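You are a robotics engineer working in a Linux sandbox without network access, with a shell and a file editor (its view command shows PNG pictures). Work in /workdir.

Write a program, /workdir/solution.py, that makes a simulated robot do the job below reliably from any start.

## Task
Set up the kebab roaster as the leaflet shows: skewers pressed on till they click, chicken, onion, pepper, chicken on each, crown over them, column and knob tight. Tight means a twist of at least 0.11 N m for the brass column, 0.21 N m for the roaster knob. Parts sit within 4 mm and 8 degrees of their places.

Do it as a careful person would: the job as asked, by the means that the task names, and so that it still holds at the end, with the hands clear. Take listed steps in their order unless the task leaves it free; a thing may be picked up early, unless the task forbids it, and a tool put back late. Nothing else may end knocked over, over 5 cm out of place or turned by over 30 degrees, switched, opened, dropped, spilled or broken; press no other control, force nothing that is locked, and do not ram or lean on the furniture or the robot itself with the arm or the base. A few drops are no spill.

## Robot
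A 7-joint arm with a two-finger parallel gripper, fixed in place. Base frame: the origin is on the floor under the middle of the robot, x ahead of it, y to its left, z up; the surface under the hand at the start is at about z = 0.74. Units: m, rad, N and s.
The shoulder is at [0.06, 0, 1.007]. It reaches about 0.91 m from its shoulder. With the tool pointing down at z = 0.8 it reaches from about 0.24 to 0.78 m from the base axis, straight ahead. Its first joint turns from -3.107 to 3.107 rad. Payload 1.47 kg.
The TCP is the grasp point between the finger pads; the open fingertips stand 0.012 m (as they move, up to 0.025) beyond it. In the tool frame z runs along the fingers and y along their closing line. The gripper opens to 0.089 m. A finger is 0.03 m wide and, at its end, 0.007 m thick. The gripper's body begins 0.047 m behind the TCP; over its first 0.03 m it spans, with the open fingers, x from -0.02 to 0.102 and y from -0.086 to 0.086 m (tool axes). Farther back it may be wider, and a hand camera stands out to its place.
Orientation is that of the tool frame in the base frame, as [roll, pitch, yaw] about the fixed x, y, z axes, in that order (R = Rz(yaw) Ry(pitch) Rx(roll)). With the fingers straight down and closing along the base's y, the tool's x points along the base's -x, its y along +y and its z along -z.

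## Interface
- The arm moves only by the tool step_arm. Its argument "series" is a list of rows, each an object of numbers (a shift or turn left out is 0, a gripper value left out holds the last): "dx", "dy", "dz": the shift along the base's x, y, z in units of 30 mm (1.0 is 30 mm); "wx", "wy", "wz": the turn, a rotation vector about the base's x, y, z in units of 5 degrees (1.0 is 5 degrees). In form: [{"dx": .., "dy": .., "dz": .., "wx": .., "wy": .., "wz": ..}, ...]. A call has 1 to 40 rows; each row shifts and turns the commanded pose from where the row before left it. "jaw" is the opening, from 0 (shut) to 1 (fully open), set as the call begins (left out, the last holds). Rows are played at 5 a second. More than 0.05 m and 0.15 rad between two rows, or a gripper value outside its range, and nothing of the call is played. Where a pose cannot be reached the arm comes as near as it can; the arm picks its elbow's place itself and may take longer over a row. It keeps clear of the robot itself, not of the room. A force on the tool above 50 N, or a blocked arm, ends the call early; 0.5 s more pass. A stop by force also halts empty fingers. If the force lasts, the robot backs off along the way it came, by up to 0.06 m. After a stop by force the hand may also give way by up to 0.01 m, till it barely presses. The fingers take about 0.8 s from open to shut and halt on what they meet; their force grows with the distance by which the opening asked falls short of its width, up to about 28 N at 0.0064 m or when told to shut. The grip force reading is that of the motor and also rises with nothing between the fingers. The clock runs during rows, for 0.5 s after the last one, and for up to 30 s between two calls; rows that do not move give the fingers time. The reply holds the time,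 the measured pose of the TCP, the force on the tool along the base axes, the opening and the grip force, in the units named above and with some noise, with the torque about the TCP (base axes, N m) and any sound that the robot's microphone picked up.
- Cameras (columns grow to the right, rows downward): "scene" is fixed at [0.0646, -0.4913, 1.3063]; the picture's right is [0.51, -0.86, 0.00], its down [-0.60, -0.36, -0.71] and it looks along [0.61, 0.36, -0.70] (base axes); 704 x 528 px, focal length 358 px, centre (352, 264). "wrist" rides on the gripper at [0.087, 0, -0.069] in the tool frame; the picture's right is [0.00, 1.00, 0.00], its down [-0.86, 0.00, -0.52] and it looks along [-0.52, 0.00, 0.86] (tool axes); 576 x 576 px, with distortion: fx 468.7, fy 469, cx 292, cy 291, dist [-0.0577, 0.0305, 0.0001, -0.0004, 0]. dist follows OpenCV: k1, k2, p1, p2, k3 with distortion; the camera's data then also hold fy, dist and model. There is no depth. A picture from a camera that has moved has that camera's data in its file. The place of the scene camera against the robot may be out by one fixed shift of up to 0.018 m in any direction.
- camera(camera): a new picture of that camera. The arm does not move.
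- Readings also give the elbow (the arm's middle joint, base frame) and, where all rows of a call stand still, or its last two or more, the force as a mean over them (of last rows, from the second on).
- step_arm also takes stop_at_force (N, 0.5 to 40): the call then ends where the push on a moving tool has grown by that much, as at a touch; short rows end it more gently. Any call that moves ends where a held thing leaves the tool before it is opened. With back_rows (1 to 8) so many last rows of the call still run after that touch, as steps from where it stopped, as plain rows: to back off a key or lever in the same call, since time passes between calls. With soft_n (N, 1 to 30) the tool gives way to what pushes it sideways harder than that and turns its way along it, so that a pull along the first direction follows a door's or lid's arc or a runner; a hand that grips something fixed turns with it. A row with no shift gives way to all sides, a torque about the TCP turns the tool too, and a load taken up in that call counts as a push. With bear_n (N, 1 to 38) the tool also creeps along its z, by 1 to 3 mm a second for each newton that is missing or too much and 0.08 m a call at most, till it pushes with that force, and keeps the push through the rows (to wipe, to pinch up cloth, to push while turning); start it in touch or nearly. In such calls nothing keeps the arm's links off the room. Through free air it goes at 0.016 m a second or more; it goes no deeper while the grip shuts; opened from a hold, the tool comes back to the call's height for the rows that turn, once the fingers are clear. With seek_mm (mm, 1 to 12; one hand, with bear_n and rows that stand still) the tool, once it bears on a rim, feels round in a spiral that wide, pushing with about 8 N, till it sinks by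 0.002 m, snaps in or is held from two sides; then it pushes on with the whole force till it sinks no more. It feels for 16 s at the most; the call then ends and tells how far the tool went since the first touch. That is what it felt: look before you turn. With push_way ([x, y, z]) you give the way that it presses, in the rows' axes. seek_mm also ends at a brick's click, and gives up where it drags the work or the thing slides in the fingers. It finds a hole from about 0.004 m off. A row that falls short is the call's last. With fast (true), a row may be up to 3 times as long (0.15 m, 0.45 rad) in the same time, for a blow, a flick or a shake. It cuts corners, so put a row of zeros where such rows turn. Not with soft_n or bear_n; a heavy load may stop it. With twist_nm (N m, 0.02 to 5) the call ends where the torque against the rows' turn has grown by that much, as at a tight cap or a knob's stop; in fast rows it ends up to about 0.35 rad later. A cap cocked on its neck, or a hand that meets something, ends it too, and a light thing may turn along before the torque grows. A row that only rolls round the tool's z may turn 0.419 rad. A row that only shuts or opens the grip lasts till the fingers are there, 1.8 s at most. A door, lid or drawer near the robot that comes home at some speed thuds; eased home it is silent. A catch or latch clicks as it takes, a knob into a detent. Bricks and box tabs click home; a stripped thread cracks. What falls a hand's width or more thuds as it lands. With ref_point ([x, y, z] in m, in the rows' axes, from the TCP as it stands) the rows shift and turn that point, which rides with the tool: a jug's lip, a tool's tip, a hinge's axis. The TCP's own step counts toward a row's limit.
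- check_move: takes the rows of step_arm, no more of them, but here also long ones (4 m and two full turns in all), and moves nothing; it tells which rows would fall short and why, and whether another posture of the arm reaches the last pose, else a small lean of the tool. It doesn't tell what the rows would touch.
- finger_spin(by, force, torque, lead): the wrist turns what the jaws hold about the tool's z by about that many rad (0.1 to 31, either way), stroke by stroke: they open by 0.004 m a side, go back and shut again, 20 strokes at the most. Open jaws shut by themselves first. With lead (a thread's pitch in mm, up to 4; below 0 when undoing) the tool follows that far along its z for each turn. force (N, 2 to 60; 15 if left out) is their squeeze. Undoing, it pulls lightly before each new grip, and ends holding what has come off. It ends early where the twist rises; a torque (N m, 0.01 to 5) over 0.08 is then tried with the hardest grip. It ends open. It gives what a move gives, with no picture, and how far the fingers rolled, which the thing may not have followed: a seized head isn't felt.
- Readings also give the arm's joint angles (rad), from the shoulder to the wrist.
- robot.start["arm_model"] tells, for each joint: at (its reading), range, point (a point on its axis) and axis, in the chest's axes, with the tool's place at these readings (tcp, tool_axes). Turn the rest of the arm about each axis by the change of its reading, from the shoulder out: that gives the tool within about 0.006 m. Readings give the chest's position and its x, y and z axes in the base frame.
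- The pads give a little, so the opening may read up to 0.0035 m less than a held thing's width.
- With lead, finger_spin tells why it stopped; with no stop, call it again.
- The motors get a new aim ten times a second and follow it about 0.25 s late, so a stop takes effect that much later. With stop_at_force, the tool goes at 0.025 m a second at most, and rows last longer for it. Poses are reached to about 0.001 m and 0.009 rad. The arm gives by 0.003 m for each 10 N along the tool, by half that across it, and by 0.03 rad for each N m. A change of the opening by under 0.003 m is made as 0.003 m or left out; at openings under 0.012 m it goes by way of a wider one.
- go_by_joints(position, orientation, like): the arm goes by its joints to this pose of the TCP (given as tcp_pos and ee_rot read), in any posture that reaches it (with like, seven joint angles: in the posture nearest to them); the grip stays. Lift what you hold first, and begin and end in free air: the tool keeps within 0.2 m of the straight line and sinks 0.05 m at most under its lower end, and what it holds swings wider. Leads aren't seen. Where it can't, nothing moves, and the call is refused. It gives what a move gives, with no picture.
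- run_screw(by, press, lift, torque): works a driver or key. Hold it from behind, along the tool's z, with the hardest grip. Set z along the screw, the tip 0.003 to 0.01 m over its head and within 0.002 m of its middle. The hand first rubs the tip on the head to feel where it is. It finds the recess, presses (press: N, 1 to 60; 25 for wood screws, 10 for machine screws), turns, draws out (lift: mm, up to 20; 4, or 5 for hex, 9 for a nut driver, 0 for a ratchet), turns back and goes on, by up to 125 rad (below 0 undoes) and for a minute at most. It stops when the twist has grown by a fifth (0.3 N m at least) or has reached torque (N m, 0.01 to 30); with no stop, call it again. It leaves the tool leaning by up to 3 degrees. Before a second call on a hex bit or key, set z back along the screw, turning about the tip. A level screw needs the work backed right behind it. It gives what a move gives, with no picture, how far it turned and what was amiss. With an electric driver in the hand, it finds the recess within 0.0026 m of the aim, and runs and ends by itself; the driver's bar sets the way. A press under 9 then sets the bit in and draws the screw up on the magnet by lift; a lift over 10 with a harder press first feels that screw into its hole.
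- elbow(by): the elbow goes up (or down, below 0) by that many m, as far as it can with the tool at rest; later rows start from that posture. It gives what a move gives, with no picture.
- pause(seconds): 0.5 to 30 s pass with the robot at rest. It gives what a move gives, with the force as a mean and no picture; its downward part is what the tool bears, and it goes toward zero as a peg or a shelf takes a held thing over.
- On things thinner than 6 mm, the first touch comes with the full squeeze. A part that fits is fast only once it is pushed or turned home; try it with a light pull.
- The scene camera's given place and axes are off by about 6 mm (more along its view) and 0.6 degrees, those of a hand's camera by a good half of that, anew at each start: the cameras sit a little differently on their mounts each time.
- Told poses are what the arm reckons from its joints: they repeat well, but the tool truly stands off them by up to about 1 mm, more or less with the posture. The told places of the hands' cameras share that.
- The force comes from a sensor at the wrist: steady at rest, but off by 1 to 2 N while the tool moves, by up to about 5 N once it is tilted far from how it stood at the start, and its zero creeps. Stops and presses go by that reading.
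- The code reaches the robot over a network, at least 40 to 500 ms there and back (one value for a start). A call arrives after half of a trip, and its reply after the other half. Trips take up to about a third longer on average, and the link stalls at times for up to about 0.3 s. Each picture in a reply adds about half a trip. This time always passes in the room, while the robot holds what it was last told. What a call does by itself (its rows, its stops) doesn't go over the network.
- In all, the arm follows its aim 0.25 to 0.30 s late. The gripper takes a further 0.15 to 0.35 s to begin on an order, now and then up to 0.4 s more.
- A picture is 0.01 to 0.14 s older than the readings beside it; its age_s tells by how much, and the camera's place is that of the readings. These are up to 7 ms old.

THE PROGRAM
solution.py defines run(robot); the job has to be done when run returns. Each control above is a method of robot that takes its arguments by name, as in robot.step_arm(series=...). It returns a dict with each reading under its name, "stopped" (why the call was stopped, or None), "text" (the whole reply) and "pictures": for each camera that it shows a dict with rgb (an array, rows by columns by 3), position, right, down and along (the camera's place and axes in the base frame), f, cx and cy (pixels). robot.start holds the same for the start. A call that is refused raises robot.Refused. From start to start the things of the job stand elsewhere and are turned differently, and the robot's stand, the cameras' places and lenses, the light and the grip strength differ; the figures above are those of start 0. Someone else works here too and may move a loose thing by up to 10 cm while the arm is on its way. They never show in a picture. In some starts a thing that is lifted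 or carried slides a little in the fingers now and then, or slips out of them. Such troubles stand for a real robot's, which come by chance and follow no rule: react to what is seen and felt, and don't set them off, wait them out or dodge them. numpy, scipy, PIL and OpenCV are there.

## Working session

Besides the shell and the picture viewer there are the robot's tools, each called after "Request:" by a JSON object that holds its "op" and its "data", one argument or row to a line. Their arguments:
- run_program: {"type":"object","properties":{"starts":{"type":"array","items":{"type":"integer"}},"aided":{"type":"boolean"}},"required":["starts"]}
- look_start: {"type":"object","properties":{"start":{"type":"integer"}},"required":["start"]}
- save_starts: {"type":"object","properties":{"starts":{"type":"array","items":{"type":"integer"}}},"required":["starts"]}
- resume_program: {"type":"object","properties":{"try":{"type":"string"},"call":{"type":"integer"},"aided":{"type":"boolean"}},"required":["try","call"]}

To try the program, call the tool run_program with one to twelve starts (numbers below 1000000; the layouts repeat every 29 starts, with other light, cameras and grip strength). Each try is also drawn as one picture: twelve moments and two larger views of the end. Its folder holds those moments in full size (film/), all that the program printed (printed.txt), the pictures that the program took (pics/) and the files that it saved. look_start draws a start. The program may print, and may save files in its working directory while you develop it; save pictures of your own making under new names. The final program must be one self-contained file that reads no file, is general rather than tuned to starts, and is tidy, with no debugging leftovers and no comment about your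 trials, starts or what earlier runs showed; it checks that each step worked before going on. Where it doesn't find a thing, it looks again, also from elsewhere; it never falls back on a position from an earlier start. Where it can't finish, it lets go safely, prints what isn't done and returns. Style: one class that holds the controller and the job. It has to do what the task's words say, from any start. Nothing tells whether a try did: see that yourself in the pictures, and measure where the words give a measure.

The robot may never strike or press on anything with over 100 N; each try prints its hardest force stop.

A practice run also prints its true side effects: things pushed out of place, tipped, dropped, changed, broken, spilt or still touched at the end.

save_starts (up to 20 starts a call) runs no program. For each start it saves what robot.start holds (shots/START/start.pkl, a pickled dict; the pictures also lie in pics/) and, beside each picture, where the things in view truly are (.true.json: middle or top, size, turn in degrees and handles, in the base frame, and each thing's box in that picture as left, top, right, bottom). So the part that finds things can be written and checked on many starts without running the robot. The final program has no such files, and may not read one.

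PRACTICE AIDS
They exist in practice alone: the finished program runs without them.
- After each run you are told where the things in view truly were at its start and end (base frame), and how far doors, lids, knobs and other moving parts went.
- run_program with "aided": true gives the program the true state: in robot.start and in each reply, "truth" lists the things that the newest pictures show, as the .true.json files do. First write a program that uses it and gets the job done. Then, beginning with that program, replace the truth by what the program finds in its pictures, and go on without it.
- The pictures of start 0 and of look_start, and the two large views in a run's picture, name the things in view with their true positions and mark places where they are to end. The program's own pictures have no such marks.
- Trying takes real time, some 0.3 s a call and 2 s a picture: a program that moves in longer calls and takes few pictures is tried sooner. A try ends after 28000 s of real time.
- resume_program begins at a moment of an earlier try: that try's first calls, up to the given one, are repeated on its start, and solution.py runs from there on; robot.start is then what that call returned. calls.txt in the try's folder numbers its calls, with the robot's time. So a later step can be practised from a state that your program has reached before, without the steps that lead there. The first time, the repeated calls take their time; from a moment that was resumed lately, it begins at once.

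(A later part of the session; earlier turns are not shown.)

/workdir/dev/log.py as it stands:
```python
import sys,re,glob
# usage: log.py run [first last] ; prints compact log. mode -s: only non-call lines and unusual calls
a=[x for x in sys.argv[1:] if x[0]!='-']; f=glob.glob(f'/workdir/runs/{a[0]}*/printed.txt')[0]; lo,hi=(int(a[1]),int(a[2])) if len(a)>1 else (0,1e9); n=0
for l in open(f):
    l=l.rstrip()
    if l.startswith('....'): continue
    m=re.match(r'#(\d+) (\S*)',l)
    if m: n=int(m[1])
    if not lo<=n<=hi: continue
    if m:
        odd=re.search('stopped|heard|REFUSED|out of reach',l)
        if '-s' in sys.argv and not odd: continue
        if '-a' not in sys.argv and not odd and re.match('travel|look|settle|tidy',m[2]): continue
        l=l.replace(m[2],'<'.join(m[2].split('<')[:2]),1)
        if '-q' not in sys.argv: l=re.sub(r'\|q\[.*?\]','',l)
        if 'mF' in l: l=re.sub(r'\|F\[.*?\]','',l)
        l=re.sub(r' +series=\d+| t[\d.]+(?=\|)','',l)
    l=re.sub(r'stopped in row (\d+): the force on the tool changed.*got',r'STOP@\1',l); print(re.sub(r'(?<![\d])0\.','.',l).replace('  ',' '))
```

```bash
cd /workdir && ls && ls runs | tail -30 && cat dev/sb.sh && sh dev/sb.sh 016 200
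```

```text
dev
pics
runs
shots
solution.py
src
start0
tmp
011_start87
011_start91
011_start92
011_start93
011_start95
012_start108
013_start108
014_start119
014_start124
014_start131
015_start146
015_start147
015_start148
015_start152
015_start153
015_start154
015_start155
015_start156
015_start157
015_start158
015_start159
015_start160
016_start161
016_start163
016_start165
016_start167
016_start168
016_start169
016_start170
016_start171
cd /workdir; for d in runs/$1*; do r=$(basename $d); echo "== $r"; python3 dev/log.py $r | awk '/^#/{n=$1} /Setback|DROP|SLID|ANEW|heard: [^s]|^real|Not done|REFUSED|out of reach|Traceback|Error/{print n,$0}' | cut -c1-${2:-170}; done
== 016_start161
#35 DROP column 11 15
#38 #38 line_up<slide_on jaw=1.0|[.3743,.2682,.9224]|mF[.08,.36,-.36]|T[-.05,-.04,-.01]|gap.0889|gf.1|heard: thud
#38 Setback with the column: it is not between the fingers.
#66 DROP skewer 15 30
#69 #69 line_up<slide_on jaw=1.0|[.4174,.2796,1.0102]|mF[-.07,.07,-.22]|T[.01,.01,.0]|gap.0884|gf.0|heard: thud
#69 Setback with the skewer: it is not between the fingers.
#94 Setback with the skewer: it is not between the fingers.
#143 DROP skewer 10 15
#146 #146 line_up<slide_on jaw=1.0|[.3355,.2159,.9034]|mF[-.08,.7,-.31]|T[-.09,-.02,.0]|gap.0889|gf.0|heard: thud
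#146 Setback with the skewer: it is not between the fingers.
#147 Setback with the skewer: it is not where it was seen.
#238 Setback with the skewer: it would not go on.
#282 Setback with the skewer: it is not where it was seen.
#300 #300 go_by_joints {'position': [-.143, .402, 1.004], 'like': [2.038, -.086, -.0, 2.03, .0, 1.198, -1.435], 'orientation': [3.142, .0, -2.81]} REFUSED it found no way there; nothing moved
#307 Setback with the skewer: the arm could not get there.
#326   held [-79.9  .  81.4] [48.8 -. ] .00 | [-79.6 -.2 81.8] [48.8 . ] .16 SLID
#326 Setback with the skewer: it has slid between the fingers.
#332 Setback with the skewer: there is no room for the hand.
#363 DROP skewer 19 24
#366 #366 line_up<slide_on jaw=1.0|[.4493,.2436,.8851]|mF[-.03,.74,-.28]|T[-.11,-.01,.04]|gap.0889|gf.0|heard: thud|stops so far: 3,the hardest at 109 N
#366 Setback with the skewer: it is not between the fingers.
#392   held [-68.5 -.  74.3] [48.7 . ] .00 | [-68.3 -.6 74.5] [48.7 .3] .14 SLID
#392 Setback with the skewer: it has slid between the fingers.
#415   held [-43.  -.  61.5] [51.7 . ] .00 | [-42.4  .3 62. ] [51.7 -.6] .24 SLID
#415 Setback with the skewer: it has slid between the fingers.
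#415 Not done: skewer, chicken, chicken, chicken, onion, onion, onion, pepper, pepper, pepper, chicken, chicken, chicken, crown, knob.
#421 real 2623 cpu 658
== 016_start163
#36 DROP column 10 14
#39 #39 line_up<slide_on jaw=1.0|[.4632,.3506,.9216]|mF[-.12,.22,-.49]|T[.03,-.05,.0]|gap.0889|gf.1|heard: thud
#39 Setback with the column: it is not between the fingers.
#68 DROP skewer 5 20
#71 #71 line_up<slide_on jaw=1.0|[.5355,.2284,1.0094]|mF[.34,.22,.17]|T[.02,.03,-.01]|gap.0885|gf.1|heard: thud
#71 Setback with the skewer: it is not between the fingers.
#124 DROP skewer 20 35
#127 #127 line_up<slide_on jaw=1.0|[.4524,.3264,1.0096]|mF[-.19,-.17,-.15]|T[.02,-.02,-.01]|gap.0885|gf.0|heard: thud
#127 Setback with the skewer: it is not between the fingers.
#182 DROP skewer 8 14
#185 #185 line_up<slide_on jaw=1.0|[.4806,.2862,.9387]|mF[.45,.0,-.49]|T[-.03,.03,.0]|gap.0889|gf.0|heard: thud
#185 Setback with the skewer: it is not between the fingers.
#211   held [-88.6 -.  67.4] [57.9 . ] .00 | [-88.9  .  67. ] [57.9 -.3] .23 SLID
#211 Setback with the skewer: it has slid between the fingers.
#234   held [-23.6 -.  43.9] [57.8 . ] .00 | [-23.8 -2.6 43.7] [57.8 .3] .30 SLID
#234 Setback with the skewer: it has slid between the fingers.
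#322 DROP chicken 7 18
#325 #325 line_up<slide_on jaw=1.0|[.3972,.2935,.9645]|mF[.96,-.31,-.6]|T[.06,.13,.01]|gap.0885|gf.1|heard: thud
#325 Setback with the chicken: it is not between the fingers.
#375 DROP onion 12 18
#378 #378 line_up<slide_on jaw=1.0|[.5088,.395,.9635]|mF[.56,-.63,-.3]|T[.07,.06,.01]|gap.0889|gf.0|heard: thud
#378 Setback with the onion: it is not between the fingers.
#440 Setback with the onion: the fingers met something.
#456 Setback with the onion: the fingers met something.
#474 Setback with the onion: the fingers met something.
#475 Setback with the onion: it has been moved.
#490 Setback with the onion: it has been moved.
#522 Setback with the onion: the fingers met something.
#523 Setback with the onion: it has been moved.
#523 Not done: onion, pepper, pepper, pepper, chicken, chicken, chicken, crown, knob.
#540 real 3102 cpu 592
== 016_start165
#34 DROP column 8 14
#37 #37 line_up<slide_on jaw=1.0|[.3857,.3464,.9578]|mF[.85,.05,-.71]|T[.04,.11,.0]|gap.0888|gf.1|heard: thud
#37 Setback with the column: it is not between the fingers.
#124 Setback with the column: it did not stay on.
#205 #205 rise<let_go|[.3983,.3335,.8667]|F[1.2,.1,-.3]|T[.01,.17,.07]|gap.0343|gf.1|heard: thud
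#205 Setback with the column: it did not stay on.
#277 DROP skewer 5 19
#280 #280 line_up<slide_on jaw=1.0|[.4594,.2316,1.0097]|mF[.22,.07,.31]|T[.02,.04,-.01]|gap.0888|gf.1|heard: thud
#280 Setback with the skewer: it is not between the fingers.
#337 DROP skewer 20 36
#340 #340 line_up<slide_on jaw=1.0|[.3831,.3189,1.0097]|mF[.29,-.3,.02]|T[.08,.04,.0]|gap.0888|gf.1|heard: thud
#340 Setback with the skewer: it is not between the fingers.
#385 Setback with the skewer: there is no room for the hand.
#408   held [-22.8  .  44.2] [43.2 -. ] .00 | [-21.7 -3.6 45.2] [43.2 .3] .06 SLID
#408 Setback with the skewer: it has slid between the fingers.
#434 DROP skewer 17 27
#437 #437 line_up<slide_on jaw=1.0|[.4225,.2712,1.0097]|mF[.48,.01,.15]|T[.02,.12,.0]|gap.0888|gf.1|heard: thud
#437 Setback with the skewer: it is not between the fingers.
#462 Setback with the skewer: the fingers met something.
#478 Setback with the skewer: the arm was stopped.
#496 Setback with the skewer: the arm was stopped.
#515 Setback with the skewer: the arm was stopped.
#515 Not done: skewer, chicken, chicken, chicken, onion, onion, onion, pepper, pepper, pepper, chicken, chicken, chicken, crown, knob.
#516 real 3349 cpu 972
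== 016_start167
#35 DROP column 7 14
#38 #38 line_up<slide_on jaw=1.0|[.5008,.0227,.9928]|mF[.38,-.27,-.32]|T[.0,-.04,-.01]|gap.0889|gf.1|heard: thud
#38 Setback with the column: it is not between the fingers.
#90 DROP skewer 14 34
#93 #93 line_up<slide_on jaw=1.0|[.4539,-.0648,1.0101]|mF[.12,.36,.4]|T[-.04,-.02,-.01]|gap.0884|gf.0|heard: thud
#93 Setback with the skewer: it is not between the fingers.
#144 DROP skewer 10 16
#147 #147 line_up<slide_on jaw=1.0|[.4414,-.0068,.9399]|mF[.38,-.01,-.01]|T[-.03,-.02,-.01]|gap.0889|gf.2|heard: thud
#147 Setback with the skewer: it is not between the fingers.
#186 Setback with the skewer: there is no room for the hand.
#212   held [-58.  -.  84.8] [38.6 . ] .00 | [-58.7 -.9 84.2] [38.6 .3] .21 SLID
#212 Setback with the skewer: it has slid between the fingers.
#235 DROP skewer 9 15
#238 #238 line_up<slide_on jaw=1.0|[.5535,-.0127,.9385]|mF[.39,-.31,-.09]|T[.0,.01,-.02]|gap.0889|gf.0|heard: thud
#238 Setback with the skewer: it is not between the fingers.
#239 Setback with the skewer: it is not where it was seen.
#239 Setback with the skewer: it is not where it was seen.
#239 Setback with the skewer: it is not where it was seen.
#239 Setback with the skewer: it is not where it was seen.
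#239 Not done: skewer, chicken, chicken, chicken, onion, onion, onion, pepper, pepper, pepper, chicken, chicken, chicken, crown, knob.
#239 real 1935 cpu 490
== 016_start168
#33 DROP column 10 14
#36 #36 line_up<slide_on jaw=1.0|[.5197,-.0302,.9213]|mF[.4,-.15,-.14]|T[.01,.02,.0]|gap.0888|gf.1|heard: thud
#36 Setback with the column: it is not between the fingers.
#37 Setback with the column: it is not where it was seen.
#75 Setback with the column: something holds it down.
#97 Setback with the column: something holds it down.
#118 Setback with the column: something holds it down.
#201 DROP skewer 14 22
#204 #204 line_up<slide_on jaw=1.0|[.58,-.0302,1.0098]|mF[-.2,.24,.12]|T[-.04,-.09,.0]|gap.0888|gf.0|heard: thud
#204 Setback with the skewer: it is not between the fingers.
#257   held [-45.1 -.6 57.4] [59.5 -.4] .29 | [-45.4 -.8 57.1] [59.5 .2] .25 SLID
#257 Setback with the skewer: it has slid between the fingers.
#320 DROP skewer 8 39
#323 #323 line_up<slide_on jaw=1.0|[.5106,-.2333,1.01]|mF[-.31,.24,.32]|T[-.03,-.03,.0]|gap.0884|gf.1|heard: thud
#323 Setback with the skewer: it is not between the fingers.
#370 Setback with the skewer: the fingers met something.
#371 Setback with the skewer: it is not where it was seen.
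#371 Setback with the skewer: it has been moved.
#398 Setback with the skewer: it has been moved.
#447   held [-44.1  .  61.2] [55.9 -. ] .00 | [-44.  -.8 61.4] [55.9 .3] .23 SLID
#447 Setback with the skewer: it has slid between the fingers.
#470 DROP skewer 19 26
#473 #473 line_up<slide_on jaw=1.0|[.4814,-.0829,.974]|mF[.06,.53,-.24]|T[-.07,-.04,.01]|gap.0888|gf.0|heard: thud
#473 Setback with the skewer: it is not between the fingers.
#526 DROP chicken 14 24
#529 #529 line_up<slide_on jaw=1.0|[.586,.0288,.9639]|mF[-.41,.4,.09]|T[-.04,-.04,.0]|gap.0888|gf.0|heard: thud
#529 Setback with the chicken: it is not between the fingers.
#571 DROP chicken 6 36
#574 #574 line_up<slide_on jaw=1.0|[.5327,.1271,.9638]|mF[-.2,.51,-.05]|T[-.1,-.05,.0]|gap.0888|gf.1|heard: thud
#574 Setback with the chicken: it is not between the fingers.
#641 DROP onion 6 12
#644 #644 line_up<slide_on jaw=1.0|[.579,-.032,.9639]|mF[-.01,.37,-.1]|T[-.06,-.09,.0]|gap.0888|gf.1|heard: thud
#644 Setback with the onion: it is not between the fingers.
#679 Setback with the onion: there is no room for the hand.
#679 Setback with the onion: there is no room for the hand.
#679 Setback with the onion: there is no room for the hand.
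#679 Setback with the onion: there is no room for the hand.
#679 Setback with the onion: there is no room for the hand.
#679 Setback with the onion: there is no room for the hand.
#679 Setback with the onion: there is no room for the hand.
#679 Not done: onion, onion, pepper, pepper, pepper, chicken, chicken, chicken, crown, knob.
#679 real 4459 cpu 1387
== 016_start169
#36 DROP column 8 14
#39 #39 line_up<slide_on jaw=1.0|[.399,.3312,.9577]|mF[.31,-.1,-.39]|T[.04,.04,.0]|gap.0887|gf.1|heard: thud
#39 Setback with the column: it is not between the fingers.
#39 Setback with the column: it has been moved.
#114 DROP skewer 11 22
#117 #117 line_up<slide_on jaw=1.0|[.4653,.3165,1.0096]|mF[.37,-.63,-.41]|T[.11,.08,.0]|gap.0887|gf.1|heard: thud
#117 Setback with the skewer: it is not between the fingers.
#145 Setback with the skewer: it is not between the fingers.
#162   held [-46.6  .2 59.4] [55.4 -.8] .25 | [-46.4  .7 59.5] [55.4 -.7] .21 SLID
#162 Setback with the skewer: it has slid between the fingers.
#225 DROP skewer 33 37
#228 #228 line_up<slide_on jaw=1.0|[.3369,.3497,.904]|mF[.74,-.46,-.32]|T[.09,.09,.01]|gap.0887|gf.1|heard: thud
#228 Setback with the skewer: it is not between the fingers.
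#258 DROP skewer 4 13
#261 #261 line_up<slide_on jaw=1.0|[.4383,.2505,1.0101]|mF[.39,-.39,.22]|T[.09,.12,.01]|gap.0887|gf.0|heard: thud
#261 Setback with the skewer: it is not between the fingers.
#313 DROP chicken 11 19
#316 #316 line_up<slide_on jaw=1.0|[.4113,.395,.9642]|mF[.98,-.57,-.32]|T[.06,.16,.0]|gap.0887|gf.0|heard: thud
#316 Setback with the chicken: it is not between the fingers.
#339   held [ 1. -.4 26.3] [-.3 . ] .64 | [ 2.8 -.4 28.3] [-.3 . ] .58 SLID
#399 DROP onion 8 19
#402 #402 line_up<slide_on jaw=1.0|[.3594,.4755,.9644]|mF[1.08,-1.12,-.59]|T[.13,.19,.0]|gap.0887|gf.0|heard: thud
#402 Setback with the onion: it is not between the fingers.
#444 DROP onion 15 21
#447 Setback with the onion: it is not between the fingers.
#447 Setback with the onion: there is no room for the hand.
#447 Setback with the onion: there is no room for the hand.
#496 Setback with the onion: the fingers met something.
#512 Setback with the onion: the fingers met something.
#528 Setback with the onion: the fingers met something.
#529 Setback with the onion: there is no room for the hand.
#529 Not done: onion, onion, pepper, pepper, pepper, chicken, chicken, chicken, crown, knob.
#529 real 3242 cpu 856
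== 016_start170
#34 DROP column 8 13
#37 #37 line_up<slide_on jaw=1.0|[.6129,.0545,.9231]|mF[.05,.02,-.72]|T[.0,-.02,.0]|gap.089|gf.0|heard: thud
#37 Setback with the column: it is not between the fingers.
#84 Setback with the column: it is not between the fingers.
#136 DROP skewer 12 18
#139 #139 line_up<slide_on jaw=1.0|[.6755,.044,.9397]|mF[.0,.05,-.03]|T[.01,-.05,.01]|gap.089|gf.1|heard: thud
#139 Setback with the skewer: it is not between the fingers.
#189 DROP skewer 8 34
#192 #192 line_up<slide_on jaw=1.0|[.5506,-.0665,1.01]|mF[-.17,-.23,-.04]|T[.06,-.05,.0]|gap.089|gf.0|heard: thud
#192 Setback with the skewer: it is not between the fingers.
#247 DROP skewer 4 18
#250 #250 line_up<slide_on jaw=1.0|[.5546,-.051,1.0099]|mF[.15,-.2,.55]|T[.08,-.02,.01]|gap.089|gf.0|heard: thud
#250 Setback with the skewer: it is not between the fingers.
#304 DROP chicken 10 16
#307 #307 line_up<slide_on jaw=1.0|[.6744,.0445,.9636]|mF[.26,-.41,.56]|T[.02,-.03,-.01]|gap.089|gf.1|heard: thud
#307 Setback with the chicken: it is not between the fingers.
#307 Setback with the chicken: it has been moved.
#368 DROP chicken 24 34
#371 #371 line_up<slide_on jaw=1.0|[.5644,.1463,.9637]|mF[.11,-.16,.65]|T[.07,-.02,-.01]|gap.089|gf.1|heard: thud
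#371 Setback with the chicken: it is not between the fingers.
#413 DROP chicken 16 26
#416 #416 line_up<slide_on jaw=1.0|[.5918,.0828,.9641]|mF[-.24,-.39,.47]|T[.02,-.02,.0]|gap.089|gf.1|heard: thud
#416 Setback with the chicken: it is not between the fingers.
#528 DROP onion 11 20
#531 Setback with the onion: it is not between the fingers.
#597 DROP pepper 9 22
#600 #600 line_up<slide_on jaw=1.0|[.6462,.2361,.9645]|mF[.06,-.01,.44]|T[.0,.0,-.02]|gap.089|gf.0|heard: thud
#600 Setback with the pepper: it is not between the fingers.
#644 DROP pepper 16 27
#647 #647 line_up<slide_on jaw=1.0|[.6211,.0584,.964]|mF[.13,.14,-.11]|T[-.02,.05,-.02]|gap.089|gf.0|heard: thud
#647 Setback with the pepper: it is not between the fingers.
#673 Setback with the pepper: it is not between the fingers.
#694 Setback with the pepper: it is not between the fingers.
#713 Setback with the pepper: it is not between the fingers.
#734 Setback with the pepper: it is not between the fingers.
#753 Setback with the pepper: it is not between the fingers.
#774 Setback with the pepper: it is not between the fingers.
#774 Not done: pepper, chicken, chicken, chicken, crown, knob.
#775 real 4085 cpu 919
== 016_start171
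#27 Setback with the column: the arm could not get there.
#28 Setback with the column: the pan was not found.
#49 Setback with the column: the pan was not found.
#68 Setback with the column: the pan was not found.
#87 Setback with the column: the pan was not found.
#108 Setback with the column: the pan was not found.
#127 Setback with the column: the pan was not found.
#127 Not done: column, skewer, skewer, skewer, chicken, chicken, chicken, onion, onion, onion, pepper, pepper, pepper, chicken, chicken, chicken, crown, knob.
#127 real 428 cpu 65
```

```bash
cd /workdir && wc -l src/*.py && sed -n 1,420p src/c_job.py
```

```text
   671 src/a_head.py
   149 src/b_arm.py
   586 src/c_job.py
  1395 src/main.py
  2801 total


# ---------------------------------------------------------------- the job

COLUMN_TORQUE, KNOB_TORQUE = 0.17, 0.29
FAINTLY_SEEN, SEEN, CLEARLY_SEEN = 0.25, 0.33, 0.42
STUD_TOP = SEAT + COLUMN.height


def recipe():
    """The leaflet's steps in their order, each as a part and its seat in the pan's frame."""
    steps = [(COLUMN, UP * SEAT)] + [(SKEWER, peg + UP * SEAT) for peg in PEGS]
    height = SEAT + COLLAR
    for kind in (CHICKEN, ONION, PEPPER, CHICKEN):
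        steps += [(kind, peg + UP * height) for peg in PEGS]
        height += kind.height
    height = SEAT + SHOULDER_OF_COLUMN
    return steps + [(CROWN, UP * height), (KNOB, UP * (height + CROWN.height))]


class KebabRoaster:
    """A step that goes wrong raises RuntimeError; the work place is then looked over and the step tried again."""

    def __init__(self, robot):
        self.robot = robot
        self.reading = robot.start
        self.mount = np.zeros(6)
        self.board_tint = np.zeros(2)
        self.board = self.leaflet = self.pan = None
        self.held = None  # in the tool frame
        self.mounted = []  # in the pan's frame
        self.loose = []
        self.doubted = []  # finds that a close look did not bear out
        self.blocked = []  # grips at which the fingers met something
        self.take_measured_pose()
        view = make_view(robot.camera(camera='wrist')['pictures']['wrist'])
        self.camera_in_tool = {'told_place': (view.place - self.place) @ self.axes, 'told_axes': self.axes.T @ view.axes}

    # ---- moving

    def measured(self):
        return np.array(self.reading['tcp_pos'], float), Rotation.from_euler('xyz', self.reading['ee_rot']).as_matrix()

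    def take_measured_pose(self):
        self.place, self.axes = self.measured()
        self.heading = np.arctan2(-self.axes[0, 1], self.axes[1, 1])
        self.pitch = np.arctan2(self.axes[:, 2] @ level(self.heading), -self.axes[2, 2])

    def follow(self, poses, step=0.044, rest=2, **options):
        """Moves through poses (place, heading, pitch); False if the arm was stopped."""
        rows = []
        for place, heading, pitch in poses:
            axes = hand(heading, pitch)
            shift, spin = place - self.place, turn_between(self.axes, axes)
            count = int(np.ceil(max(length(shift) / step, length(spin) / 0.145) - 1e-4))
            if count:
                values = np.concatenate([shift / 0.03, np.degrees(spin) / 5]) / count
                rows += [dict(zip(('dx', 'dy', 'dz', 'wx', 'wy', 'wz'), values.tolist()))] * count
            self.place, self.axes, self.heading, self.pitch = np.array(place, float), axes, heading, pitch
        rows += [{'dx': 0.0}] * (rest if rows else 1)
        for first in range(0, len(rows), 40):
            self.reading = self.robot.step_arm(series=rows[first:first + 40], **options)
            stopped = self.reading['stopped'] or any(key.startswith('out of reach') for key in self.reading)
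            if stopped:
                self.take_measured_pose()
            self.check_hold()
            if stopped:
                return False
        return True

    def check_hold(self):
        if self.held and (self.reading['gripper_force'] < 3 or self.reading['finger_gap'] < 0.003):
            self.held = None
            raise RuntimeError('it is not between the fingers')

    def clear_height(self):
        """The height of the TCP at which the hand and its load pass over everything."""
        hang = length(placed(self.held, self.held.shape.points)).max() if self.held and self.held.shape in POSTS else 0
        return CLEAR_Z + max(hang, 0.045 if self.held else 0.025)

    def route(self, place, heading, pitch):
        """Poses that lead up, round the shoulder above everything on the table, and down."""
        ends = []
        for p, h, t, roll in ((self.place, self.heading, self.pitch, self.reading['joint angles'][6]),
                              (place, heading, pitch, posture(place, hand(heading, pitch))[0][6])):
            unwound = bearing(p) + np.pi - roll
            ends.append([bearing(p), length((p - SHOULDER)[:2]), p[2], unwound + wrap(h - unwound), t])
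        start, end = np.array(ends)
        share = np.linspace(0, 1, 400)[:, None]
        over = start + (end - start) * share
        over[:, 2] = np.maximum(over[:, 2], self.clear_height())
        if abs((end - start)[3] - (end - start)[0]) > 1.0:
            over[:, 4] *= np.clip(np.abs(share[:, 0] - 0.5) * 4 - 1, 0, 1)
        path = np.concatenate([start + (over[0] - start) * share, over, over[-1] + (end - over[-1]) * share])
        axes = hand(path[:, 3], path[:, 4])
        places = within_reach(SHOULDER * [1, 1, 0] + level(path[:, 0]) * path[:, 1:2] + UP * path[:, 2:3], axes)
        effort = np.maximum(length(np.diff(places, axis=0)) / 0.040, length(np.diff(path[:, 3:], axis=0)) / 0.125)
        poses = []
        for first in (0, 400, 800):
            done = np.cumsum(effort[first:first + 399])
            marks = np.linspace(0, done[-1], int(np.ceil(done[-1] - 1e-3)) + 1)[1:]
            poses += [(places[i], *path[i, 3:]) for i in first + 1 + np.searchsorted(done, marks - 1e-9)]
        return poses + [(place, heading, pitch)]

    def travel(self, place, heading, pitch, gap=None):
        options = {} if gap is None else {'jaw': float(min(gap / FULL_GAP, 1))}
        for attempt in range(3):
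            if attempt or abs(self.reading['joint angles'][2]) > 0.7:
                self.tidy_posture()
            if self.follow(self.route(place, heading, pitch), **options):
                return
        raise RuntimeError('the arm could not get there')

    def tidy_posture(self):
        """Brings the elbow back up, well above the table."""
        height = max(self.place[2], self.clear_height() + 0.06)
        self.follow([(within_reach(at_height(self.place, height), self.axes), self.heading, self.pitch)], rest=0)
        radius = np.clip(length((self.place - SHOULDER)[:2]), 0.36, 0.5)
        place = at_height(SHOULDER + radius * level(bearing(self.place)), height)
        axes = hand(bearing(place) + np.pi - np.clip(self.reading['joint angles'][6], -1.8, 1.8), 0.0)
        try:
            self.reading = self.robot.go_by_joints(position=place.tolist(), like=posture(place, axes)[0].tolist(),
                                                   orientation=Rotation.from_matrix(axes).as_euler('xyz').tolist())
        except self.robot.Refused:
            return
        self.take_measured_pose()

    def settle(self, place, heading, pitch, tolerance):
        """Goes straight to a pose in free air, and trims it by the readings."""
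        for _ in range(5):
            now, axes = self.measured()
            if (length((now - place) * [1, 1, 0.5]) < tolerance
                    and length(turn_between(hand(heading, pitch), axes)) < 10 * tolerance):
                return
            self.place = self.place + 0.7 * (now - self.place)
            self.axes = turn(0.7 * turn_between(self.axes, axes)) @ self.axes
            if not self.follow([(place, heading, pitch)], step=0.02):
                raise RuntimeError('the arm was stopped')

    def rise(self, by, step=0.02, **options):
        return self.follow([(self.place + UP * by, self.heading, self.pitch)], step=step, rest=0, **options)

    def lower(self, by, force, step=0.002):
        """Goes down until something pushes back with a force; gives the way that was left."""
        goal = self.measured()[0][2] - by
        self.rise(-by, step, stop_at_force=force)
        return self.measured()[0][2] - goal

    def set_gap(self, gap):
        self.follow([], jaw=float(min(gap / FULL_GAP, 1)))

    # ---- looking

    def look(self):
        view = remount(make_view(self.robot.camera(camera='wrist')['pictures']['wrist']), self.mount)
        view.board_tint = self.board_tint
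        place, axes = self.measured()
        return masked(view, place + corners(hand_boxes(self.reading['finger_gap'])[:3]) @ axes.T)

    def look_from(self, target, distance, heading, pitch):
        """A picture of a target from about that distance, heading and pitch, as the arm allows."""
        headings, pitches, distances = (a.ravel() for a in np.meshgrid(
            heading + np.radians(np.arange(-180, 180, 10)), pitch + np.arange(-6, 7) * 0.1,
            distance * np.array([0.85, 1, 1.15, 1.3, 1.5])))
        axes = hand(headings, pitches)
        sight = hand(headings, pitches + CAMERA_LEAN)[..., 2]
        places = target - sight * distances[:, None] - axes @ CAMERA_PLACE
        cost = (strain(places, axes) + np.abs(headings - heading) + 2 * np.abs(pitches - pitch)
                + 3 * np.abs(distances / distance - 1))
        cost[(places[:, 2] < self.clear_height()) | (pitches < -0.8)] = np.inf
        i = cost.argmin()
        if not np.isfinite(cost[i]):
            raise RuntimeError('there is no place to look from')
        self.travel(places[i], headings[i], pitches[i], None if self.held else FULL_GAP)
        return without(self.look(), [self.load()] if self.held else [])

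    def overview(self, attempt=0):
        """Pictures of the whole board; each attempt takes them from other sides."""
        away, left = compass(self.board.axes[:, 0]), self.board.axes[:, 1]
        sides = (-0.31, 0.0, 0.31)[::1 if (self.place - self.board.place) @ left < 0 else -1]
        heading = away + np.pi + (0, 0.7, -0.7)[attempt % 3]
        return [self.look_from(self.board.place + side * left, 0.47 + 0.04 * min(attempt, 2), heading, -0.45) for side in sides]

    def survey(self, attempt):
        """Finds the board and the pan, and gauges the hand camera on the pan."""
        self.board = find_board([make_view(self.robot.camera(camera='scene')['pictures']['scene'])])
        self.tidy_posture()
        views = self.overview(attempt)
        place = find_disc(views, find_board(views))
        close = [self.look_from(place, 0.28, bearing(place) + side, pitch)
                 for side, pitch in ((0.8, 0.0), (1.9, 0.3), (np.pi, 0.0), (4.4, 0.3), (5.5, -0.2))]
        mount, pan = fit_mount(views, close, place)
        print('   mount', mount, _d(pan))  #DBG
        if pan.score < SEEN:
            raise RuntimeError('the pan was not found')
        self.mount, self.pan = mount, pan
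        self.board = refine(find_board(views), views, [0.02, 0.02, 0], [0, 0, 0.05], (14, 8, 4, 2))
        self.leaflet = find_leaflet(views + close, self.board)
        self.board_tint[:] = np.median(np.concatenate([tint(v.rgb[blueness(v.rgb) > 0.08]) for v in views]), 0)
        return views

    def track_pan(self, views):
        """Follows the pan's small shifts in some pictures; False if it had to be looked for anew."""
        pan = refine(self.pan, views, [0.002, 0.002, 0], [0, 0, 0.02], (3, 2, 2))
        if pan.score < 0.85 * self.pan.score:
            pan = best([pan, fit_pan(pan.shape, views, pan.place, 0.025)])
        print('   pan', 1000 * (pan.place - self.pan.place)[:2], turn_between(self.pan.axes, pan.axes)[2:], round(pan.score, 2))  #DBG
        if pan.score > SEEN:
            self.pan = pan
            return True
        views = [self.look_from(self.pan.place, 0.45, bearing(self.pan.place) + side, -0.3) for side in (2.2, 4.1)]
        pan = fit_pan(pan.shape, views, self.pan.place, 0.17)
        print('   PAN ANEW', _d(pan))  #DBG
        if pan.score < SEEN:
            raise RuntimeError('the pan was not found')
        self.pan = pan
        return False

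    def take_stock(self, attempt):
        """Finds the pan and all the parts that are still loose."""
        views = self.overview(attempt) if self.pan else self.survey(attempt)
        self.track_pan(views)
        self.loose = []
        for kind, count in ((PEPPER, 3), (CHICKEN, 6), (ONION, 3), (COLUMN, 1), (CROWN, 1), (KNOB, 1), (SKEWER, 3)):
            count -= sum(item.shape is kind for item in self.mounted)
            if not count:
                continue
            known = [item for item in self.loose if item.score > SEEN] + [self.pan, self.leaflet]
            rest = [without(view, known) for view in views]
            found = search(kind, rest, self.board, self.board.place, 0.6)
            if kind in POSTS and found[count - 1].score < CLEARLY_SEEN:
                rest = [without(view, [item for item in found if item.score > CLEARLY_SEEN]) for view in rest]
                found += search_fallen(kind, rest, self.board, self.board.place, 0.6)
            for item in found:
                item.score -= 0.1 * sum(other.shape is kind and length(middle(other) - middle(item)) < 0.02
                                        for other in self.doubted)
            print('   stock', kind.name, count, np.round([item.score for item in best(found, count + 2)], 2))  #DBG
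            self.loose += best(found, count)

    def examine(self, item, attempt):
        """A close look at a loose thing from several sides; gives its pose."""
        kind, centre = item.shape, middle(item)
        sides = ((1.7, np.pi, -1.7) if attempt else (1.9, -1.9))[::1 if self.reading['joint angles'][6] > 0 else -1]
        views = [without(self.look_from(centre, 0.29, bearing(centre) + side + (0, 0.5, -0.5)[attempt % 3], 0.1), [self.pan])
                 for side in sides]
        fallen = kind in POSTS and tilt(item.axes) > 0.3
        near = (search_fallen if fallen else search)(kind, views, self.board, centre, 0.08)
        nearest = max(near, key=lambda other: other.score - 3 * length(middle(other) - centre), default=item)
        standing, leaning = fit_standing(nearest, views, self.board), fit_leaning(nearest, views)
        print('   examine moved', round(1000 * length(middle(nearest) - centre)), _d(standing), '|', _d(leaning))  #DBG
        found = standing if standing.score > leaning.score - 0.05 else leaning
        if found.score < (FAINTLY_SEEN if fallen else CLEARLY_SEEN):
            self.doubted.append(item)
            raise RuntimeError('it is not where it was seen')
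        outward = unit(found.place - self.board.place) * [1, 1, 0]
        if kind in FOOD and found.axes[:, 2] @ (UP + 0.3 * outward) < 0:
            found = moved(found, spin=found.axes[:, 0] * np.pi)
        return found

    # ---- handling

    def load(self):
        """The held thing in the base frame."""
        place, axes = self.measured()
        return thing(self.held.shape, place + axes @ self.held.place, axes @ self.held.axes, self.held.score)

    def watch_load(self, view):
        """Measures how the held thing sits between the fingers."""
        view = remount(Item(**{**vars(view), **self.camera_in_tool, 'valid': np.ones_like(view.valid), 'maps': {}}), self.mount)
        before, self.held = self.held, fit_shifted(self.held, view)
        slid = length(self.held.place - before.place) > (0.0012 if before.score else 0.0025) or self.held.score < FAINTLY_SEEN
        print('   held', _h(before), '|', _h(self.held), 'SLID' * bool(slid))  #DBG
        if slid and before.shape not in FOOD:
            self.held = fit_swung(self.held, view)
            print('   swung', _h(self.held))  #DBG
            if before.shape not in POSTS or self.held.score < SEEN:
                raise RuntimeError('it has slid between the fingers')

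    def obstacles(self):
        """Points on all the things, and on the wall to the left of the board."""
        wall = np.stack(np.meshgrid(np.arange(-0.6, 0.6, 0.015), 0.6, np.arange(0, 0.4, 0.015)), -1).reshape(-1, 3)
        return np.concatenate([placed(self.board, wall)] + [cloud(item) for item in self.loose + [self.pan, self.leaflet]])

    def ground_gap(self, place, axes, gap):
        """How far the hand is above the board or the table."""
        points = place + np.linspace(*np.split(corners(hand_boxes(gap)), 2, 1), 9).reshape(-1, 3) @ axes.T
        ground = np.interp(beside(self.board, points), [0.003, 0.010], [BOARD_Z, TABLE_Z])
        ground[length((points - self.pan.place)[:, :2]) < BOWL.radius] = BOARD_Z + PAN_FLOOR
        return (points[:, 2] - ground).min()

    def choose(self, options, lift):
        """The best of some hand poses (cost, place, heading, pitch, gap) that the arm can come down to."""
        costs, places, headings, pitches, gaps = (np.array(column) for column in zip(*options))
        axes, points = hand(headings, pitches), self.obstacles()
        roll = posture(places, axes)[0][:, 6] - self.reading['joint angles'][6]
        costs = costs + strain(places, axes) + strain(places + UP * lift, axes) + 0.04 * np.abs(roll)
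        least, choice = np.inf, None
        for i in np.argsort(costs):
            if costs[i] >= least:
                break
            free = clearance(places[i], axes[i], gaps[i], points)
            cost = costs[i] + 8 * max(1 - free / 0.012, 0) ** 3 if free > 0.0005 else np.inf
            cost += 5 * sum(length(place - places[i]) < 0.01 and length(turn_between(way, axes[i])) < 0.3 for place, way in self.blocked)
            if cost < least:
                least, choice = cost, options[i][1:]
                _free = free  #DBG
        print('   choose', round(least, 2), choice and np.hstack([*choice, _free]).round(3))  #DBG
        if choice is None:
            raise RuntimeError('there is no room for the hand')
        return choice

    def plan_grasp(self, item, crowded):
        options = []
        for point, heading, cost in grips(item, crowded):
            lean = np.arctan2(-item.axes[:, 2] @ level(heading), item.axes[2, 2])
            span = width_across(item, heading)
            for pitch in PITCHES:
                axes, righting = hand(heading, pitch), wrap(pitch - lean)
                place = point - 0.012 * axes[:, 2]
                lift = max(0.002 - self.ground_gap(place, axes, span), 0.001 - self.ground_gap(place, axes, span + 0.016), 0)
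                effort = cost + 3 * abs(righting) + 6 * min(beyond_pitches(righting), 1) + pitch ** 2
                effort += 100 * lift if lift < 0.016 else np.inf
                options += [(effort + 40 * (0.016 - room), place + UP * lift, heading, pitch, span + room) for room in (0.016, 0.008)]
        return self.choose(options, 0.03)

    def close_on(self, item):
        """Shuts the fingers; on food only until they squeeze lightly."""
        if item.shape not in FOOD:
            return self.set_gap(0.0)
        for squeeze in (0.0055, 0.0086, 0.0117):
            self.set_gap(min(width_across(item, self.heading), ONION.width) - squeeze)
            if self.reading['gripper_force'] > 6:
                break

    def grasp(self, item, crowded=False):
        place, heading, pitch, gap = self.plan_grasp(item, crowded)
        self.travel(place + UP * 0.03, heading, pitch, gap)
        again = refine(item, [self.look()], [0.001, 0.001, 0], 0)
        print('   again', 1000 * (again.place - item.place)[:2], round(again.score, 2))  #DBG
        if again.score < min(FAINTLY_SEEN, 0.4 * item.score):
            raise RuntimeError('it has been moved')
        place = place + (again.place - item.place) / 2
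        self.settle(place + UP * 0.03, heading, pitch, 0.0015)
        if self.lower(self.measured()[0][2] - place[2], 8, 0.005) > 0.004:
            self.blocked.append((place, hand(heading, pitch)))
            raise RuntimeError('the fingers met something')
        self.settle(place, heading, pitch, 0.0005 if item.shape in (COLUMN, KNOB) else 0.0012)
        self.close_on(item)
        place, axes = self.measured()
        self.held = between_pads(thing(item.shape, (again.place - place) @ axes, axes.T @ again.axes))
        self.check_hold()

    def let_go(self):
        self.held = None
        self.set_gap(self.reading['finger_gap'] + 0.014)
        self.rise(0.03)

    def draw_clear(self):
        """Slides a piece that lies in the pan out from under the food, to the middle between two skewers."""
        centre = middle(self.load())
        if self.held.shape in (*FOOD, KNOB) and length(centre - self.pan.place) < BOWL.radius - 0.02:
            shift = min((placed(self.pan, -PEGS) - centre) * [1, 1, 0], key=length)
            self.follow([(self.place + shift + UP * 0.003, self.heading, self.pitch)], step=0.005, rest=0, stop_at_force=4)

    def lift(self):
        if not self.rise(0.03, 0.005, stop_at_force=7):
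            self.let_go()
            raise RuntimeError('something holds it down')

    def upright_pitch(self):
        """The hand's pitch at which the held thing stands upright."""
        return np.arctan2(-self.held.axes[0, 2], -self.held.axes[2, 2])

    def well_held(self):
        """Whether the held thing can go to its place as it sits in the hand."""
        if self.held.shape in POSTS:
            return beyond_pitches(self.upright_pitch()) < 0.05
        centred = self.held.shape is CROWN or abs(middle(self.held)[0]) < 0.010
        return centred and abs(self.held.axes[1, 2]) < 0.12 and abs(self.upright_pitch()) < 0.55

    def set_down(self):
        """Puts the held thing on a free spot of the board: upright, or on its side if the hand cannot tip so far."""
        pitch, kind = self.upright_pitch(), self.held.shape
        if beyond_pitches(pitch) > (0.05 if kind in POSTS else 0.55):
            pitch -= np.sign(pitch) * np.pi / 2
        spots = grid(self.board.place, BOARD_HALF - kind.radius - 0.03, 0.03, compass(self.board.axes[:, 0])).reshape(-1, 3)
        taken = np.concatenate([cloud(item) for item in self.loose + [self.pan]])
        free = np.array([min(length((taken - spot)[:, :2]).min(), length(spot - self.pan.place) - BOWL.radius) for spot in spots])
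        costs = 40 * np.maximum(kind.radius + 0.06 - free, 0) + 3 * np.abs(length((spots - SHOULDER)[:, :2]) - 0.47)
        options, gap = [], self.reading['finger_gap'] + 0.014
        for i in np.argsort(costs)[:12]:
            for heading in np.radians(np.arange(0, 360, 20)):
                for share in (1.0, 0.85, 0.7):
                    tipped = share * np.clip(pitch, PITCHES[0], PITCHES[-1])
                    axes = hand(heading, tipped)
                    body = placed(self.held, kind.points) @ axes.T
                    place = spots[i] - at_height(body.mean(0), body[:, 2].min())
                    place[2] += max(0.002 - self.ground_gap(place, axes, gap), 0)
                    top_inward = max(-(axes @ self.held.axes[:, 2]) @ level(bearing(place)), 0)
                    options.append((costs[i] + 8 * abs(tipped - pitch) + top_inward, place, heading, tipped, gap))
        place, heading, pitch, _ = self.choose(options, 0.03)
        self.travel(place + UP * 0.015, heading, pitch)
        self.lower(0.016, 4, 0.003)
        self.loose.append(self.load())
        self.let_go()
        return self.loose[-1]

    def fetch(self, kind, attempt):
        """Takes a thing of a kind so that it can be held upright; turns it over on the board where needed."""
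        item = best(other for other in self.loose if other.shape is kind)
        for _ in range(4):
            item = self.examine(item, attempt)
            listed = min((other for other in self.loose if other.shape is kind), key=lambda other: length(other.place - item.place))
            self.loose = [other for other in self.loose if other is not listed]
            self.grasp(item, crowded=attempt > 0)
            self.draw_clear()
            self.lift()
            if self.well_held():
                return self.watch_load(self.look())
            item = self.set_down()
```

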